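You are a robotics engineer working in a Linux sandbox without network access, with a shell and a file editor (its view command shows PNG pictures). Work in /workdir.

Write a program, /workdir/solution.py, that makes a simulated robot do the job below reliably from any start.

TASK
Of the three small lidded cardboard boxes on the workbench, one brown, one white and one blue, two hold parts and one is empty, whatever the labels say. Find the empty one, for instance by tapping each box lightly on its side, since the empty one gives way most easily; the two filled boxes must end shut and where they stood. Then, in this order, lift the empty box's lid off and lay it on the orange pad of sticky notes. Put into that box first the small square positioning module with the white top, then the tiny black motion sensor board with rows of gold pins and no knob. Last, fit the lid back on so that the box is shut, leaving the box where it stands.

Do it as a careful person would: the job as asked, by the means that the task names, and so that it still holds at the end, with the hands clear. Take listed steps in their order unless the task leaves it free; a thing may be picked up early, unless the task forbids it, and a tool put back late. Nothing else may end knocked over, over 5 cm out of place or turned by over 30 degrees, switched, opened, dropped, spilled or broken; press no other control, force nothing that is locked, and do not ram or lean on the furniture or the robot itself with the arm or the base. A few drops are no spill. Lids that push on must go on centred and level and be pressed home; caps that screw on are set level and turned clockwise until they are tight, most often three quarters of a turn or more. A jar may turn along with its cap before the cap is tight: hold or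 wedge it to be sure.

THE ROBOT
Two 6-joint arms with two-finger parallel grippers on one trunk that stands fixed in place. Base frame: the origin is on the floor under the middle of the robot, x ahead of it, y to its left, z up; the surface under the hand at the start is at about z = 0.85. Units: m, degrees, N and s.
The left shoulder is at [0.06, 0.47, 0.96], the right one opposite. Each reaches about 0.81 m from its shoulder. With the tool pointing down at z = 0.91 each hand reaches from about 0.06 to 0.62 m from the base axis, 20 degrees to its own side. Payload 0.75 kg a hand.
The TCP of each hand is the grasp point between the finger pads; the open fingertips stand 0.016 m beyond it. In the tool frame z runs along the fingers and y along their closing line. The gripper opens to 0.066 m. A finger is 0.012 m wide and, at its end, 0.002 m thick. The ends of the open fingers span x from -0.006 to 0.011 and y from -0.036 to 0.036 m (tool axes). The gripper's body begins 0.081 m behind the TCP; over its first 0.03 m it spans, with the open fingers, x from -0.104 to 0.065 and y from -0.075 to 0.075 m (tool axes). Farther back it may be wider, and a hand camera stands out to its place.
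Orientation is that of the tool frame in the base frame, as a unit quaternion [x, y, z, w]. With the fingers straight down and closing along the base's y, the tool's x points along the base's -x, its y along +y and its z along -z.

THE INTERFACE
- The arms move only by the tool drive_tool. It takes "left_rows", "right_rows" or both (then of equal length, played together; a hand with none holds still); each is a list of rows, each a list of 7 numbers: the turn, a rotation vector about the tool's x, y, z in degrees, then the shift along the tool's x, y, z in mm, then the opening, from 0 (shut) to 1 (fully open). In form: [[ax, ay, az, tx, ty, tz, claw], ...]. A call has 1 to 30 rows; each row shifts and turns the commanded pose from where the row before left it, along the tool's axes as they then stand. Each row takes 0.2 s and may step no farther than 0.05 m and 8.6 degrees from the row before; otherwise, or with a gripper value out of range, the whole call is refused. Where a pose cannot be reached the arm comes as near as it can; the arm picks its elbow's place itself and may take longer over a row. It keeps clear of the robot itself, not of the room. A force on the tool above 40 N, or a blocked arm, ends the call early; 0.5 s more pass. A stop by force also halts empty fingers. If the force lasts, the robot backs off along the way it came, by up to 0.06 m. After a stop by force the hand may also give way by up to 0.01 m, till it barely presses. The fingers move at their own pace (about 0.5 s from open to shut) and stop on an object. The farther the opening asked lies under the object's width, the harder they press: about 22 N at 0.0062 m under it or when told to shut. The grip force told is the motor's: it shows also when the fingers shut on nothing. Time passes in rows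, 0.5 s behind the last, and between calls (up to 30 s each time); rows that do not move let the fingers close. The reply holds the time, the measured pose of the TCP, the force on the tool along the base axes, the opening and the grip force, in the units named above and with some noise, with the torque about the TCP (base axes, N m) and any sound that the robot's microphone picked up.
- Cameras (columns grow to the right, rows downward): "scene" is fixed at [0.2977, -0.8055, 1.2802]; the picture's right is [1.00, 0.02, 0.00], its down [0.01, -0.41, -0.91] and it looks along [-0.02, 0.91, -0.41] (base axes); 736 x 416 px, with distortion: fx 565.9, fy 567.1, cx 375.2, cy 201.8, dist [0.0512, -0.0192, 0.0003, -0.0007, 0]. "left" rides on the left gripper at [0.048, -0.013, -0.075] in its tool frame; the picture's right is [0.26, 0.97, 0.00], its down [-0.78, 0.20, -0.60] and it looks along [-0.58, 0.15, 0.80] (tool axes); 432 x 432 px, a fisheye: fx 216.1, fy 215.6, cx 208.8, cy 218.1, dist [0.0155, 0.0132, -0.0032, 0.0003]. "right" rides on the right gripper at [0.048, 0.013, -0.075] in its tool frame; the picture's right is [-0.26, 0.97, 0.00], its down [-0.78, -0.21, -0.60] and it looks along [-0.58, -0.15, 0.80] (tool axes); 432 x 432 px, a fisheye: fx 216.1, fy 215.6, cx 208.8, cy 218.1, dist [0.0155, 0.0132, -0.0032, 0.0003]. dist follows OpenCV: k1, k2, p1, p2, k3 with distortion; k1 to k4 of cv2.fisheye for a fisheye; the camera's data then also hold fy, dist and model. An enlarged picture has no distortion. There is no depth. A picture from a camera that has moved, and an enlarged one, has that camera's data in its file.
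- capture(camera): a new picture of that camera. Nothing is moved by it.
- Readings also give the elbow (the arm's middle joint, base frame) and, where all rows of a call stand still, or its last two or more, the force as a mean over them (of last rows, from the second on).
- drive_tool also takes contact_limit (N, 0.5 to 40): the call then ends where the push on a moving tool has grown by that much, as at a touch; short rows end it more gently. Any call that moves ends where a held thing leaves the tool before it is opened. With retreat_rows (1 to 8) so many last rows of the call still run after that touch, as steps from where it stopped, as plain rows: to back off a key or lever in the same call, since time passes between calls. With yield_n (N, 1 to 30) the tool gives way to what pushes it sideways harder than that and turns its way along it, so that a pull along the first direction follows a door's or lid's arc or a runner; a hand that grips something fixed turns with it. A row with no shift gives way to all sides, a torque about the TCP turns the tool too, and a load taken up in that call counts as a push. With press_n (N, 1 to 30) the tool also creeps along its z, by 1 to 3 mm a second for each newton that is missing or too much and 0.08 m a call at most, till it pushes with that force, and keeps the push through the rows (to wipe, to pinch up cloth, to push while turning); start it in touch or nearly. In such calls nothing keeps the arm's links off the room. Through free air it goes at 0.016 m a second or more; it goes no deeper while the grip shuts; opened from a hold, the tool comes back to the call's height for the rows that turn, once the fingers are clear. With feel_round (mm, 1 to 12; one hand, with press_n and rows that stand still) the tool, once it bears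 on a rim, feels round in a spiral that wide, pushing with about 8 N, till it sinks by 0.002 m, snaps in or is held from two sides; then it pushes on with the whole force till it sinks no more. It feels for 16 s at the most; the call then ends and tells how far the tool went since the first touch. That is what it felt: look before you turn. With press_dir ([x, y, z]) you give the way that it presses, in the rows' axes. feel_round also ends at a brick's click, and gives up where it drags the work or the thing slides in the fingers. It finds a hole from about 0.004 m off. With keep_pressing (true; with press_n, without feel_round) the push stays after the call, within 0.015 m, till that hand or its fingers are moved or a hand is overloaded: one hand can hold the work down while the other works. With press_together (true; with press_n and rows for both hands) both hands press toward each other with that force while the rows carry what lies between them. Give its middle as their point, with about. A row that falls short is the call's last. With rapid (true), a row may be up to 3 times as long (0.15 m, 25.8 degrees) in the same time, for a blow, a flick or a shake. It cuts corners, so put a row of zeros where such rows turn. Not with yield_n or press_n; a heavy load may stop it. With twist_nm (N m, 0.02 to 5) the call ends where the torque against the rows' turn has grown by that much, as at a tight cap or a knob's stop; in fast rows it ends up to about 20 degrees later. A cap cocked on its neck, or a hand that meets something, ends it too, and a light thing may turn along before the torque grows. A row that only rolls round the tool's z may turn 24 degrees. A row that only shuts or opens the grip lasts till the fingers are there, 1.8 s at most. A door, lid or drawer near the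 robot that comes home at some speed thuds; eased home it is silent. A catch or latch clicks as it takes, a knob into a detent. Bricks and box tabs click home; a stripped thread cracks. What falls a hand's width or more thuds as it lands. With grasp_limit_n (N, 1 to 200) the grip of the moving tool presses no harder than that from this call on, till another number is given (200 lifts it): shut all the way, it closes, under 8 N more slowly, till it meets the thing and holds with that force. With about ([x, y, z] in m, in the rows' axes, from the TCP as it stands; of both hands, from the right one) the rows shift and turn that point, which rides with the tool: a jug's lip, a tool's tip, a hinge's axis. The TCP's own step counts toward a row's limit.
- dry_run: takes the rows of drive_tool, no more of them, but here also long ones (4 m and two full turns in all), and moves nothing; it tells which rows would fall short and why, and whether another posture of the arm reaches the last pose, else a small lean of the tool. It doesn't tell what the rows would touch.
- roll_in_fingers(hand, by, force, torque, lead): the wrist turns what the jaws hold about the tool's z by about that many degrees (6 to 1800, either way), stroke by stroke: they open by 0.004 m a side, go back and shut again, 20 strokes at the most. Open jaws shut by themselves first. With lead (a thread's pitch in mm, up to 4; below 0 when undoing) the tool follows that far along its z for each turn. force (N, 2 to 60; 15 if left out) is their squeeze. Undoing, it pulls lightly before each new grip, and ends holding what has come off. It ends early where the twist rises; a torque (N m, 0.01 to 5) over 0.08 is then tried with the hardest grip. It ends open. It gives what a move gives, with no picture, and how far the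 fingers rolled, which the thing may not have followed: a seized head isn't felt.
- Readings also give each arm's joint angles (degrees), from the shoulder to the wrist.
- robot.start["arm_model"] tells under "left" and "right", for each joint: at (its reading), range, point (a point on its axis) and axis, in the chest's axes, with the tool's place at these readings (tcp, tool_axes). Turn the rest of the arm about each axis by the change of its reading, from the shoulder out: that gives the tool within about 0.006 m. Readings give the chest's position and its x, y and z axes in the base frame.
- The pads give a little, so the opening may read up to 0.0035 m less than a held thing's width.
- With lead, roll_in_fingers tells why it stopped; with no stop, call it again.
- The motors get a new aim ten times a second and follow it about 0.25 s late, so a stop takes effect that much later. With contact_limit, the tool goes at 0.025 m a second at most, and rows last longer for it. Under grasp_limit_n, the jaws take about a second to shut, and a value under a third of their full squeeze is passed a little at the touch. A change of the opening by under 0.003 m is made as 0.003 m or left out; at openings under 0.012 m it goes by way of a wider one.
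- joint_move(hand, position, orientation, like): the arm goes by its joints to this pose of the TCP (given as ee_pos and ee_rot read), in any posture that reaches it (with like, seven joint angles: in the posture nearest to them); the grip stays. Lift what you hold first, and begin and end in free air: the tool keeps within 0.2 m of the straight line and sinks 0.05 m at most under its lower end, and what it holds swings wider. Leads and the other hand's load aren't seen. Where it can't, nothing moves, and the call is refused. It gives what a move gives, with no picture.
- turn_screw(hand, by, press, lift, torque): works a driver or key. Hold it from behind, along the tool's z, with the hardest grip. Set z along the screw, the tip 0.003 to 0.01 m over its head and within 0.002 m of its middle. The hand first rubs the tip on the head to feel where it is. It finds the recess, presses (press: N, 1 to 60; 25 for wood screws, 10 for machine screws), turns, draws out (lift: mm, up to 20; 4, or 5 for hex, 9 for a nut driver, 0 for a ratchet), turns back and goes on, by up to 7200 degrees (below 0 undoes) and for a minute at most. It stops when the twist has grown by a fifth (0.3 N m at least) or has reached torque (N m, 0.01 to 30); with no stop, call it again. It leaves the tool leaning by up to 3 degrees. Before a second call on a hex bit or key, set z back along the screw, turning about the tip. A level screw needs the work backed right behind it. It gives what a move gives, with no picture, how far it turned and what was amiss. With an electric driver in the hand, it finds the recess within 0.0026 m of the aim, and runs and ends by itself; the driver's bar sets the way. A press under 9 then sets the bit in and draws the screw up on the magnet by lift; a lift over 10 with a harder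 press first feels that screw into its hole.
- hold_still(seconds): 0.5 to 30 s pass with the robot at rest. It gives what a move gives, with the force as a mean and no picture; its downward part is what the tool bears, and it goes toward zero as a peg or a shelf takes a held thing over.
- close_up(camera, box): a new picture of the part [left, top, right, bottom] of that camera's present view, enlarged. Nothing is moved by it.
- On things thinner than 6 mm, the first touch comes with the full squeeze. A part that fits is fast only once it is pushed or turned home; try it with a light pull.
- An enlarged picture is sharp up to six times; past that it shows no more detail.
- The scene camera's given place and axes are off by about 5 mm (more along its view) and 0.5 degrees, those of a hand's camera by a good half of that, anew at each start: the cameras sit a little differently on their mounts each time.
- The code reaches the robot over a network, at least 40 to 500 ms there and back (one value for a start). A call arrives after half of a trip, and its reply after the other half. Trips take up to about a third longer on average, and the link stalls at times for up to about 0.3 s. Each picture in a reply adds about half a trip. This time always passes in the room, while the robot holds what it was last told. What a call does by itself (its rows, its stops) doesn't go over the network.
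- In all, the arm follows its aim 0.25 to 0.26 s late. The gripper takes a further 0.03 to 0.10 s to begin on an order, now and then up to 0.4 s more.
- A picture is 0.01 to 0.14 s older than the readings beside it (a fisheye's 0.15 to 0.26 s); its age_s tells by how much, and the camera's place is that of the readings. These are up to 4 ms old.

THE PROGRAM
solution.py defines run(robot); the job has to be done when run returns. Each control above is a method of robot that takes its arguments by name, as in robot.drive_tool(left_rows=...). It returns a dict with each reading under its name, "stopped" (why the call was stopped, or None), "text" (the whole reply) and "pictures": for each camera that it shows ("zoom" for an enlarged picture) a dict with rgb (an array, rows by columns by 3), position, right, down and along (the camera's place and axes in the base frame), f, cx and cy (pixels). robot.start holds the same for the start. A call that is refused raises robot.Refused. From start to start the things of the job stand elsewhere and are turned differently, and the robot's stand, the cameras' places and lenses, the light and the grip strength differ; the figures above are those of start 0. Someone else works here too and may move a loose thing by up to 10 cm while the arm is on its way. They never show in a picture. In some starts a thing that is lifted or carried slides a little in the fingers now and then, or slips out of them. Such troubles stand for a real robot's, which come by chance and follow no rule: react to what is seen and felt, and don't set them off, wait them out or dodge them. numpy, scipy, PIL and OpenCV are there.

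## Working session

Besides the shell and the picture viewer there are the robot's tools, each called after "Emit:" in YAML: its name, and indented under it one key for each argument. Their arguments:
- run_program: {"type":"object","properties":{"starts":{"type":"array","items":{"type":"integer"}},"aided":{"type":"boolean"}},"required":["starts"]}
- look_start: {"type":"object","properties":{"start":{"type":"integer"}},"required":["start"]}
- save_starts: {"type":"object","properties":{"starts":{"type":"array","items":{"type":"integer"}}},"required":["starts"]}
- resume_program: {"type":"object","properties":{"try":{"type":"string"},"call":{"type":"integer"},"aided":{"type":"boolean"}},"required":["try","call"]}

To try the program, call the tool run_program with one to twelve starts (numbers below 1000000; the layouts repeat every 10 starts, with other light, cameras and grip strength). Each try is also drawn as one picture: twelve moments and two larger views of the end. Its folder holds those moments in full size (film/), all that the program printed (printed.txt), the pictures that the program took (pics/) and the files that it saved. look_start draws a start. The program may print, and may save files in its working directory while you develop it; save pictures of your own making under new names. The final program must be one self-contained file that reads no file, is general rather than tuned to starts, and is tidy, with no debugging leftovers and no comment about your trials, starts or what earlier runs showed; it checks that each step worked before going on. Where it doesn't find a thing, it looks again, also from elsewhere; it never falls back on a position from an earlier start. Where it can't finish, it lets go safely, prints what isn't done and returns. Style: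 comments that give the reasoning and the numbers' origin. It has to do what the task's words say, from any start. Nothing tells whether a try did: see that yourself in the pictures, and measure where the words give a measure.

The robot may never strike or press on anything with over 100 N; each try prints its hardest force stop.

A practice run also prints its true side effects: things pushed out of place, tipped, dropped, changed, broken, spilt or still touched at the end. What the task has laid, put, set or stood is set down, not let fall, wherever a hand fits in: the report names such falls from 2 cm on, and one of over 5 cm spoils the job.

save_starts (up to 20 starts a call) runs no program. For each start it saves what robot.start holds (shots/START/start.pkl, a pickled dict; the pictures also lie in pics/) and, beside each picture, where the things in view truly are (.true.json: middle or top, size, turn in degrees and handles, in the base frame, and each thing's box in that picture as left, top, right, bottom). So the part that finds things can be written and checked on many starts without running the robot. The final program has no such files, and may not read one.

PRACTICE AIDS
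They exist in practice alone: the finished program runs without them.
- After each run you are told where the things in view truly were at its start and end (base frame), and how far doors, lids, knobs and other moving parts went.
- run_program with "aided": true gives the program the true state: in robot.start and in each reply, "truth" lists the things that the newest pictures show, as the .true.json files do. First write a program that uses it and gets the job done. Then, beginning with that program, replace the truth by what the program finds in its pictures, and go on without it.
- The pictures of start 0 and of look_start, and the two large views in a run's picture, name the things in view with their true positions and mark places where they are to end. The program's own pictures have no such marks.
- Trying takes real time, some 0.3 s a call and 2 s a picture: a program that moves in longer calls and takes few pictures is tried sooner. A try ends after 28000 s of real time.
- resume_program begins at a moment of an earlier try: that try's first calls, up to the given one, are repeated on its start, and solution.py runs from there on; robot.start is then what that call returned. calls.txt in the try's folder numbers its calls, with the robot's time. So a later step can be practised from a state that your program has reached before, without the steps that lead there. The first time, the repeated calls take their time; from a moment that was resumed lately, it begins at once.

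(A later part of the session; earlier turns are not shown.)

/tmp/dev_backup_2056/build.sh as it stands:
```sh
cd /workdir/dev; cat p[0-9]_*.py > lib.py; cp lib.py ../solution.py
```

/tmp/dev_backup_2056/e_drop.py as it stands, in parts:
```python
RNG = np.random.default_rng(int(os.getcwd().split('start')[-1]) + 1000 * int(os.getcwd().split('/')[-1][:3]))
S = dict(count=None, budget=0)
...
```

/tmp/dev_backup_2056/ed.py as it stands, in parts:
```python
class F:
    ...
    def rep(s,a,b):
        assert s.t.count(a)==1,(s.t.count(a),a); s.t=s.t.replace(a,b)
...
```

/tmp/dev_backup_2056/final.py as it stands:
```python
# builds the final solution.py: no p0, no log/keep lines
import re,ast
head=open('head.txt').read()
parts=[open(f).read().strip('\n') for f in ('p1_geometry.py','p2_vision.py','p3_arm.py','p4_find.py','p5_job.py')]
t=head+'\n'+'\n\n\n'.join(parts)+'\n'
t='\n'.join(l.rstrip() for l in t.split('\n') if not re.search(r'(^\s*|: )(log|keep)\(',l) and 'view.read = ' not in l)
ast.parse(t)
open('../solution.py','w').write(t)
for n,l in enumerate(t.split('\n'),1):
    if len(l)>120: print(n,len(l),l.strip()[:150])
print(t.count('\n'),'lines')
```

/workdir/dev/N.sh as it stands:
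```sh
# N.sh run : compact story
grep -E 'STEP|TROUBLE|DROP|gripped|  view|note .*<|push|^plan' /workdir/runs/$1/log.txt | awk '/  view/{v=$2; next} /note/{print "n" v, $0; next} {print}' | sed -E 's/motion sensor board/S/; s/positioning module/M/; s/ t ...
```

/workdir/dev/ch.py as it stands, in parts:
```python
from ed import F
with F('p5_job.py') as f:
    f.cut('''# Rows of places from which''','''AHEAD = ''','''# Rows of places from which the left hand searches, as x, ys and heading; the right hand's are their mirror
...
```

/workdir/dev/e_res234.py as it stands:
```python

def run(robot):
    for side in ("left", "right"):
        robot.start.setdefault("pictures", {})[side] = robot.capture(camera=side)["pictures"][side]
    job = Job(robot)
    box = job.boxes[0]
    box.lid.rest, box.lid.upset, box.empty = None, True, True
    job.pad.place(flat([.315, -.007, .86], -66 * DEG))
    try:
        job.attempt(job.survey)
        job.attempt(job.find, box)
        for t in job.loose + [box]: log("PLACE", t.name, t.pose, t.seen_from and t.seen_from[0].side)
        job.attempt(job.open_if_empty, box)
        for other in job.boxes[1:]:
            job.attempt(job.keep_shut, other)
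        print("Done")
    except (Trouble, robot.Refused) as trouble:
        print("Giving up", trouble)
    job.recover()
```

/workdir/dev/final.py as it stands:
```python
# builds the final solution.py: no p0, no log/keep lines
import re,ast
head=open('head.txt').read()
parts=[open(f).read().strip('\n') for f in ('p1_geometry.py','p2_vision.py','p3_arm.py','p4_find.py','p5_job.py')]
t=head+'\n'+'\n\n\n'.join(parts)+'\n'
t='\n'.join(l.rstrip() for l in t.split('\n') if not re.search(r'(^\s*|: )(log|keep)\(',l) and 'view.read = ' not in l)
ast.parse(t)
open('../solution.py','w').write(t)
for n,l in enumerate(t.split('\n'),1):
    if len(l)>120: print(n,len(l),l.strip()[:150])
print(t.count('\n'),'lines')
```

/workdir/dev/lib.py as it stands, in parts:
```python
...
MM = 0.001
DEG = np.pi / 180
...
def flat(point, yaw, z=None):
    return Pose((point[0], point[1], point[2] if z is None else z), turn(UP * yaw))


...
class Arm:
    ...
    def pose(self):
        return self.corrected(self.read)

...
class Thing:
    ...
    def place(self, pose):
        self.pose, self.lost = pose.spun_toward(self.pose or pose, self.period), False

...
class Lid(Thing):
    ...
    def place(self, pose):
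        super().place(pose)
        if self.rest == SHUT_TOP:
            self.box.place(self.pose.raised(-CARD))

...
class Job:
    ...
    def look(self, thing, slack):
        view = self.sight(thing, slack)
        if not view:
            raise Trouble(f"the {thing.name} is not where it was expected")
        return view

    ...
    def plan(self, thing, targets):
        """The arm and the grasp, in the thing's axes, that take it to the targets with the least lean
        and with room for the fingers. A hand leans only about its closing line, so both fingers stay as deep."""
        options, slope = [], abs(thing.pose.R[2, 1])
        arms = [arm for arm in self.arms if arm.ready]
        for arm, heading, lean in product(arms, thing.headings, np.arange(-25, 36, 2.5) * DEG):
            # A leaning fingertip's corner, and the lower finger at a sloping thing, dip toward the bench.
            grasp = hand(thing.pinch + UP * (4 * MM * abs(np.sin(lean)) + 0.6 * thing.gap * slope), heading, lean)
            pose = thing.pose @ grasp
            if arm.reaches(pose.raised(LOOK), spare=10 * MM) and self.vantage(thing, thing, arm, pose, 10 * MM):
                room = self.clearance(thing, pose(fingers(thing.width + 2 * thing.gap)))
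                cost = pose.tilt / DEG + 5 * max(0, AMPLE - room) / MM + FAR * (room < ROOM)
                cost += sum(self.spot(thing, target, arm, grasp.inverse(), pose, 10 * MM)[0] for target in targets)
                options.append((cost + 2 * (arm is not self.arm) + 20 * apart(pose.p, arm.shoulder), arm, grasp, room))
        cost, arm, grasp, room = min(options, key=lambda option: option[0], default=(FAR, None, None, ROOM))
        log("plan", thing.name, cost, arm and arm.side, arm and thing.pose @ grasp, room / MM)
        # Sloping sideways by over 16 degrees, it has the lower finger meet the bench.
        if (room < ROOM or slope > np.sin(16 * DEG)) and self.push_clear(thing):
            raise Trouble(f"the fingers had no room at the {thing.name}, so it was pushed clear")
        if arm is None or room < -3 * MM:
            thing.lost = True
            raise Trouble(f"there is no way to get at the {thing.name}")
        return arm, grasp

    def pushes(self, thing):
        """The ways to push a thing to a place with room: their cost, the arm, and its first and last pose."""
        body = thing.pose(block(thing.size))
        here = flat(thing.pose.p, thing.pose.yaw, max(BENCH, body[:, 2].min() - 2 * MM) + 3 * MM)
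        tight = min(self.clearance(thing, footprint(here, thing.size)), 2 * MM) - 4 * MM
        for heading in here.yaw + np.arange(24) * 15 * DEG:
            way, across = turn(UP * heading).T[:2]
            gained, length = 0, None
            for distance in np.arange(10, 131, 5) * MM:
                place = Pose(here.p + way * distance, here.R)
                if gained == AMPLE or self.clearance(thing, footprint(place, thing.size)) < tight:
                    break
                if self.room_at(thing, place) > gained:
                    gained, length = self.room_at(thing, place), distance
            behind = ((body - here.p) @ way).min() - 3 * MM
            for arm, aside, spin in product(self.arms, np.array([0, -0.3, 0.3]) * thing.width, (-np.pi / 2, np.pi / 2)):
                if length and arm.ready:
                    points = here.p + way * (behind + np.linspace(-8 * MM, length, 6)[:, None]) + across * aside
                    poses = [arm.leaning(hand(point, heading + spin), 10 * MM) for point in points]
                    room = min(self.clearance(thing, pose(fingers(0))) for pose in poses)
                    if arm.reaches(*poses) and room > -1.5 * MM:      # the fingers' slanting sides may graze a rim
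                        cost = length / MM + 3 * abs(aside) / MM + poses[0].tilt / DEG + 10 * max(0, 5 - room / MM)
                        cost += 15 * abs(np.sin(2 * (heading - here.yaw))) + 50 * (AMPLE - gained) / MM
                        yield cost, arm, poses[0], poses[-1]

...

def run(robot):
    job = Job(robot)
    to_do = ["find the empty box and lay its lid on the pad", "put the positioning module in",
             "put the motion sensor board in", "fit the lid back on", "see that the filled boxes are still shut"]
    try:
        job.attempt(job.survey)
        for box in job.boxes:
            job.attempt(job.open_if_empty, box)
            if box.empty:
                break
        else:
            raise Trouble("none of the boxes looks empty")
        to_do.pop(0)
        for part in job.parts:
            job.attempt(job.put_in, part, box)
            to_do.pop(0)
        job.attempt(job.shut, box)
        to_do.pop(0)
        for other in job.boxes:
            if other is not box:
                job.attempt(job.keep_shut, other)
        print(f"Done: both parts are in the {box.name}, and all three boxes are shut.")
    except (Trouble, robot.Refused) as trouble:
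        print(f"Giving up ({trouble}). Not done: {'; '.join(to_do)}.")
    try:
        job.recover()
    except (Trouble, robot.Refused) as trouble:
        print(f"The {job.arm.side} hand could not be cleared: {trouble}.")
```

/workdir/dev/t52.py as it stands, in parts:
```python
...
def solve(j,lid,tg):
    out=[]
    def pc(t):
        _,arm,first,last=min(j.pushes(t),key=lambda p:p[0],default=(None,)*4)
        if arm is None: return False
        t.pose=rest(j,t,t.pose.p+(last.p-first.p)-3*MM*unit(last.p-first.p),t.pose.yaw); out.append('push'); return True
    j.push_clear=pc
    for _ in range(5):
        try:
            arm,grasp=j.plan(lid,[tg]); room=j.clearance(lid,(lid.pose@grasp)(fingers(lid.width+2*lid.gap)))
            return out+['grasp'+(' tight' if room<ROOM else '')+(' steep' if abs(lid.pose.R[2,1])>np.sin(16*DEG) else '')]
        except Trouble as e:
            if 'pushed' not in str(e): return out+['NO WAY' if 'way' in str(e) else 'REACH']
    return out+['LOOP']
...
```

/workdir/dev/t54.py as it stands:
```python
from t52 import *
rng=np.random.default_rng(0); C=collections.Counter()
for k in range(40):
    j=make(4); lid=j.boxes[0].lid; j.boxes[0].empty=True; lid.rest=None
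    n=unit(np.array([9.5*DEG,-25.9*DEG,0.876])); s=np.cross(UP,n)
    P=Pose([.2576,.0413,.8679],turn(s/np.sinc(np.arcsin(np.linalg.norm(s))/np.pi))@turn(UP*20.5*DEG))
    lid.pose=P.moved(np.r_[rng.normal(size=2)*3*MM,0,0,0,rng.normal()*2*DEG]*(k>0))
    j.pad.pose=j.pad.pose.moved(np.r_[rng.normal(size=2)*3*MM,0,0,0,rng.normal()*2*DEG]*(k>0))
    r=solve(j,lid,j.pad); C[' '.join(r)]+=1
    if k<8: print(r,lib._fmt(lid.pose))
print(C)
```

View /workdir/dev/m1.png

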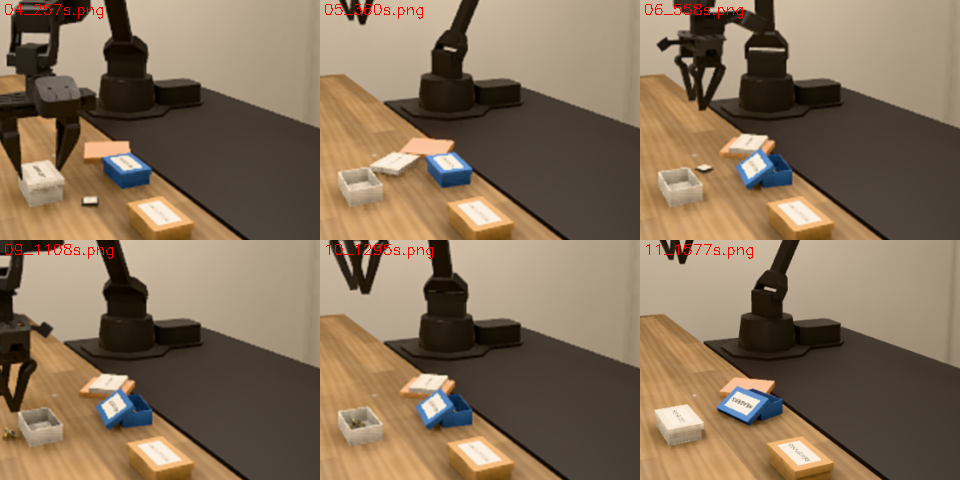

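```bash
cd /workdir/dev; python3 - <<'E'
from ed import F
with F('p5_job.py') as f:
    f.rep('''"""The ways to push a thing to a place with room: their cost, the arm, and its first and last pose."""''',
'''"""The ways to push a thing toward a place with room: their cost, the arm, and its first and last pose.
        Pushed at one point, a thing turns aside more and more, so a push ends after 4 cm for a new look."""''')
    f.rep('''                    points = here.p + way * (behind + np.linspace(-8 * MM, length, 6)[:, None]) + across * aside
''','''                    stops = np.r_[np.arange(-8 * MM, length, 12 * MM), length]
                    points = here.p + way * (behind + stops[:, None]) + across * aside
''')
    f.rep('''yield cost, arm, poses[0], poses[-1]''','''yield cost, arm, poses[0], poses[:5][-1]''')
    f.rep('''so it was pushed clear")''','''so it was pushed along")''')
t=open('e_drop.py').read()
t=t[:t.index('def run(robot)')]+'''_attempt, _init = Job.attempt, Job.__init__
def attempt(self, step, *things):
    S['budget'] = {'open_if_empty': 2, 'shut': 2, 'put_in': int(RNG.integers(0, 2))}.get(step.__name__, 0)
    return _attempt(self, step, *things)
def init(self, robot):
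    _init(self, robot); S['job'] = self
Job.attempt, Job.__init__ = attempt, init
'''
open('e_drop2.py','w').write(t)
t=open('e_res234.py').read().replace("job.pad.place(flat([.315, -.007, .86], -66 * DEG))","job.parts[0].place(flat([.329, .006, .856], 70 * DEG))")
open('e_res205.py','w').write(t)
t=open('t52.py').read().replace("t.pose.p+(last.p-first.p)-3*MM*unit","t.pose.p+(last.p-first.p)-11*MM*unit").replace("range(5):","range(7):"); open('t52.py','w').write(t)
E
sh build.sh; sed -n '/    def pushes/,/# -- handling/p' p5_job.py; python3 t54.py | tail -1; python3 t52.py 900; cat lib.py e_res205.py > ../solution.py; awk '$1>169 && $1<177' ../runs/077_start205/calls.txt | tr '\n' ';'
```

```text
    def pushes(self, thing):
        """The ways to push a thing toward a place with room: their cost, the arm, and its first and last pose.
        Pushed at one point, a thing turns aside more and more, so a push ends after 4 cm for a new look."""
        body = thing.pose(block(thing.size))
        here = flat(thing.pose.p, thing.pose.yaw, max(BENCH, body[:, 2].min() - 2 * MM) + 3 * MM)
        tight = min(self.clearance(thing, footprint(here, thing.size)), 2 * MM) - 4 * MM
        for heading in here.yaw + np.arange(24) * 15 * DEG:
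            way, across = turn(UP * heading).T[:2]
            gained, length = 0, None
            for distance in np.arange(10, 131, 5) * MM:
                place = Pose(here.p + way * distance, here.R)
                if gained == AMPLE or self.clearance(thing, footprint(place, thing.size)) < tight:
                    break
                if self.room_at(thing, place) > gained:
                    gained, length = self.room_at(thing, place), distance
            behind = ((body - here.p) @ way).min() - 3 * MM
            for arm, aside, spin in product(self.arms, np.array([0, -0.3, 0.3]) * thing.width, (-np.pi / 2, np.pi / 2)):
                if length and arm.ready:
                    stops = np.r_[np.arange(-8 * MM, length, 12 * MM), length]
                    points = here.p + way * (behind + stops[:, None]) + across * aside
                    poses = [arm.leaning(hand(point, heading + spin), 10 * MM) for point in points]
                    room = min(self.clearance(thing, pose(fingers(0))) for pose in poses)
                    if arm.reaches(*poses) and room > -1.5 * MM:      # the fingers' slanting sides may graze a rim
                        cost = length / MM + 3 * abs(aside) / MM + poses[0].tilt / DEG + 10 * max(0, 5 - room / MM)
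                        cost += 15 * abs(np.sin(2 * (heading - here.yaw))) + 50 * (AMPLE - gained) / MM
                        yield cost, arm, poses[0], poses[:5][-1]

    # -- handling
Counter({'push grasp': 37, 'NO WAY': 2, 'push grasp tight': 1})
('grasp', 581)
('push grasp', 219)
('push push grasp', 90)
('push push push grasp', 8)
('grasp steep', 2)
max t 7.246519088745117
170 281.7 s drive_tool;171 287.0 s drive_tool;172 288.1 s drive_tool;173 289.1 s joint_move;174 293.6 s drive_tool;175 294.7 s drive_tool;176 295.1 s capture;
```

Emit:
resume_program:
  try: "077_start205"
  call: 173

```text
start 205: the program ran to its end; ended at 2271 s after 788 calls; force stops 0; side effects: none; picture: runs/078_start205/film.png
truly, at the start (base frame, m): box lid middle [0.38, -0.055, 0.869], turned -90.0 degrees; sticky notes middle [0.239, -0.156, 0.855], turned -21.0 degrees; positioning module middle [0.329, 0.006, 0.853], turned 70.0 degrees; parts box middle [0.38, -0.055, 0.861], turned -90.0 degrees; motion sensor board middle [0.421, -0.284, 0.856], turned -56.0 degrees; box lid middle [0.28, 0.105, 0.869], turned -90.0 degrees; parts box middle [0.28, 0.105, 0.861], turned -90.0 degrees; box lid middle [0.25, -0.055, 0.869], turned -90.0 degrees; parts box middle [0.25, -0.055, 0.861], turned -90.0 degrees; encoder knob middle [0.509, 0.019, 0.875], turned to 0.0 degrees (shut 0.0, open 360.0); black lead middle [0.499, -0.033, 0.864]; rotary encoder middle [0.513, 0.019, 0.859], turned -87.0 degrees; protective film middle [0.513, 0.062, 0.86], turned -88.0 degrees; display module middle [0.513, 0.066, 0.854], turned -88.0 degrees; red lead middle [0.503, 0.145, 0.865]; charger board middle [0.516, 0.04, 0.854], turned -89.0 degrees
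truly, at the end (base frame, m): box lid middle [0.24, -0.156, 0.864], turned -110.0 degrees; sticky notes middle [0.239, -0.156, 0.855], turned -21.0 degrees; positioning module middle [0.329, 0.007, 0.853], turned 70.0 degrees; parts box middle [0.38, -0.054, 0.861], turned -90.0 degrees; motion sensor board middle [0.421, -0.284, 0.856], turned -56.0 degrees; probe lead middle [0.542, 0.524, 0.857]; brass tip cleaner middle [0.56, -0.51, 0.863], turned -90.0 degrees; solder wire middle [0.538, -0.602, 0.876]; iron cord middle [0.552, -0.582, 0.857]; solder spool middle [0.57, -0.605, 0.888], turned to -0.0 degrees (shut 0.0, open 360.0); soldering iron middle [0.629, -0.425, 0.891], turned 0.0 degrees; solder reel stand middle [0.57, -0.605, 0.874], turned -90.0 degrees; probe lead middle [0.61, 0.495, 0.86]; box lid middle [0.28, 0.105, 0.869], turned -90.0 degrees; test probe middle [0.615, 0.365, 0.857], turned -90.0 degrees; parts box middle [0.28, 0.105, 0.861], turned -90.0 degrees
truly, parts that move: encoder knob turns from 0 (shut) to 360 (open) degrees: 0 at the start, 0 to 0 on the way, 0 at the end; servo tester switch turns from -12 (shut) to 12 (open) degrees: -12 at the start, -12 to -12 on the way, -12 at the end; servo tester dial turns from -90 (shut) to 90 (open) degrees: 0 at the start, 0 to 0 on the way, 0 at the end; solder spool turns from 0 (shut) to 360 (open) degrees: -0 at the start, -0 to -0 on the way, -0 at the end; meter dial turns from -60 (shut) to 60 (open) degrees: -60 at the start, -60 to -60 on the way, -60 at the end
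Trouble: the right arm was stopped: stopped in row 14 (right hand): the held thing left the tool; the commanded pose is now the measured one.
Trouble: the fingers had no room at the white lid, so it was pushed along.
Trouble: the fingers had no room at the white lid, so it was pushed along.
Trouble: the blue lid is not where it was expected.
Trouble: the blue lid is not where it was expected.
Trouble: the fingers had no room at the blue lid, so it was pushed along.
Trouble: the blue lid does not sit right on the blue box.
Trouble: the right arm was stopped: stopped in row 7 (right hand): the held thing left the tool; the commanded pose is now the measured one.
Trouble: the right arm was stopped: stopped in row 7 (right hand): the held thing left the tool; the commanded pose is now the measured one.
Done
```

```bash
cd /workdir/dev; python3 final.py; cp ../solution.py final_079.py; grep -E "STEP|TROUBLE|^plan|^push|note (white|blue) lid <|^gripped|^check" ../runs/078_start205/log.txt | sed -E 's/ (left|right) level.*//; s/stopped in row.*//' | cut -c1-135 | sed -n '1,48p'; ls ../runs/078_start205/film | tr '\n' ' '
```

```text
1524 lines
STEP survey 289.10
  note blue lid <[240.3 -53.4 880.5] yaw 85.0 tilt [ 3.  -1.1]>
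  note blue lid <[246.  -56.6 874.5] yaw 84.4 tilt [1.2 0.6]>
  note blue lid <[247.5 -61.8 873.4] yaw 84.3 tilt [-0.7 -0.7]>
  note white lid <[304.7 -13.3 864. ] yaw -91.3 tilt [-7.4 -0.2]>
  note blue lid <[250.7 -58.8 876.6] yaw 90.6 tilt [-0.2 -0.2]>
STEP find white box 514.70
STEP open_if_empty white box 521.80
plan white lid 47.64 right <[305.4 -13.2 858.8] yaw -92.3 tilt [ 7.2 -7.2]> 3.19
  note white lid <[309.4 -16.3 860.2] yaw -88.3 tilt [-7.3  0.3]>
  note white lid <[308.3 -16.6 859.4] yaw -88.9 tilt [-7.1  0.8]>
gripped white lid 47.90 <[ 1.1 -0.3 -4.9] yaw 0.2 tilt [7.3 0. ]>
TROUBLE the right arm was stopped: 
STEP open_if_empty white box 576.90
  note white lid <[ 316.9 -149.1  858.3] yaw 69.9 tilt [-0.5 -0.8]>
plan white lid 163.09 right <[ 316.9 -149.1  852. ] yaw -110.1 tilt [-0.4 -1.6]> -2.63
push white lid right <[ 284.6 -110.5  853. ] yaw -140.1 tilt [0. 0.]> <[ 305.7 -135.9  853. ] yaw -140.1 tilt [0. 0.]>
  note white lid <[ 314.1 -144.5  857. ] yaw -111.9 tilt [0.  0.1]>
TROUBLE the fingers had no room at the white lid, so it was pushed along
STEP open_if_empty white box 636.30
  note white lid <[ 319.9 -155.   857.2] yaw 66.0 tilt [0.6 0.2]>
plan white lid 173.30 right <[ 319.8 -155.   850.7] yaw -114.0 tilt [-0.6 -0.2]> -4.85
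push white lid right <[ 286.5 -196.2  853. ] yaw -39.0 tilt [0. 0.]> <[ 304.1 -174.5  853. ] yaw -39.0 tilt [0. 0.]>
  note white lid <[ 323.  -153.7  856.4] yaw -115.3 tilt [0.3 0.6]>
TROUBLE the fingers had no room at the white lid, so it was pushed along
STEP open_if_empty white box 698.20
  note white lid <[ 336.8 -146.2  857.3] yaw 63.0 tilt [0.1 0.2]>
plan white lid 9.20 right <[ 336.7 -146.2  850.8] yaw -117.0 tilt [-0.1 -0.2]> 10.18
  note white lid <[ 334.  -142.2  856.6] yaw -118.6 tilt [ 0.9 -0.2]>
  note white lid <[ 333.6 -140.4  856.5] yaw -119.0 tilt [0.4 0.7]>
gripped white lid 47.90 <[ 0.  -0.2 -7.1] yaw 0.1 tilt [ 0.1 -0.1]>
  note white lid <[ 238.8 -157.9  870.3] yaw -110.6 tilt [-0.4  0.2]>
check white lid <[-0.6 -0.2  2.3] yaw 0.2 tilt [-0.1 -0.4]> 2.50
  note white lid <[ 238.8 -157.9  870.3] yaw -110.6 tilt [-0.4  0.2]>
STEP keep_shut blue box 789.50
TROUBLE the blue lid is not where it was expected
STEP keep_shut blue box 796.20
  note blue lid <[270.  -62.4 871.6] yaw 108.1 tilt [38.7 12.6]>
plan blue lid 61.10 right <[269.3 -62.6 870.9] yaw 91.7 tilt [-42.6   9.2]> 18.58
TROUBLE the blue lid is not where it was expected
STEP keep_shut blue box 932.30
  note blue lid <[269.9 -62.7 870.9] yaw 108.1 tilt [38.7 12.8]>
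plan blue lid 61.01 right <[269.1 -62.9 870.1] yaw 91.7 tilt [-42.6   9. ]> 18.44
push blue lid right <[ 287.1 -114.4  853. ] yaw -176.9 tilt [0. 0.]> <[284.5 -66.4 853. ] yaw -176.9 tilt [0. 0.]>
  note blue lid <[269.5 -55.9 871.6] yaw 106.3 tilt [39.2 11.3]>
TROUBLE the fingers had no room at the blue lid, so it was pushed along
STEP keep_shut blue box 1046.70
  note blue lid <[253.9 -22.5 867.9] yaw 119.1 tilt [26.8 14.9]>
00_0s.png 01_54s.png 02_110s.png 03_202s.png 04_321s.png 05_508s.png 06_742s.png 07_929s.png 08_1148s.png 09_1497s.png 10_1848s.png 11_2271s.png 
```

```bash
cd /workdir && cmp solution.py dev/final_079.py && echo same; wc -l solution.py; ls dev | head -80
```

```text
same
1524 solution.py
L.sh
M.sh
N.sh
__pycache__
a1.py
a2.py
a3.py
a4.py
a5.py
a6.py
build.sh
ch.py
chk.py
core.py
e_ajar.py
e_ajar2.py
e_at.py
e_back.py
e_ctl.py
e_drop.py
e_drop2.py
e_fit.py
e_fit2.py
e_flip.py
e_order.py
e_peek.py
e_play.py
e_res205.py
e_res234.py
e_res234b.py
e_step.py
e_step2.py
e_step3.py
e_step4.py
ed.py
ex.py
ex2.py
final.py
final_056.py
final_057.py
final_065.py
final_071.py
final_075.py
final_079.py
head.txt
j.py
j2.py
j3.py
j4.py
j5.py
j6.py
last.py
last2.py
lay.py
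lib.py
lib_old.py
m1.png
m2.png
mont.py
ov.py
p0_dev.py
p1_geometry.py
p2_vision.py
p3_arm.071
p3_arm.bak
p3_arm.py
p4_find.057
p4_find.065
p4_find.071
p4_find.bak
p4_find.py
p5_job.057
p5_job.065
p5_job.071
p5_job.075
p5_job.bak
p5_job.py
pad.py
show.py
```

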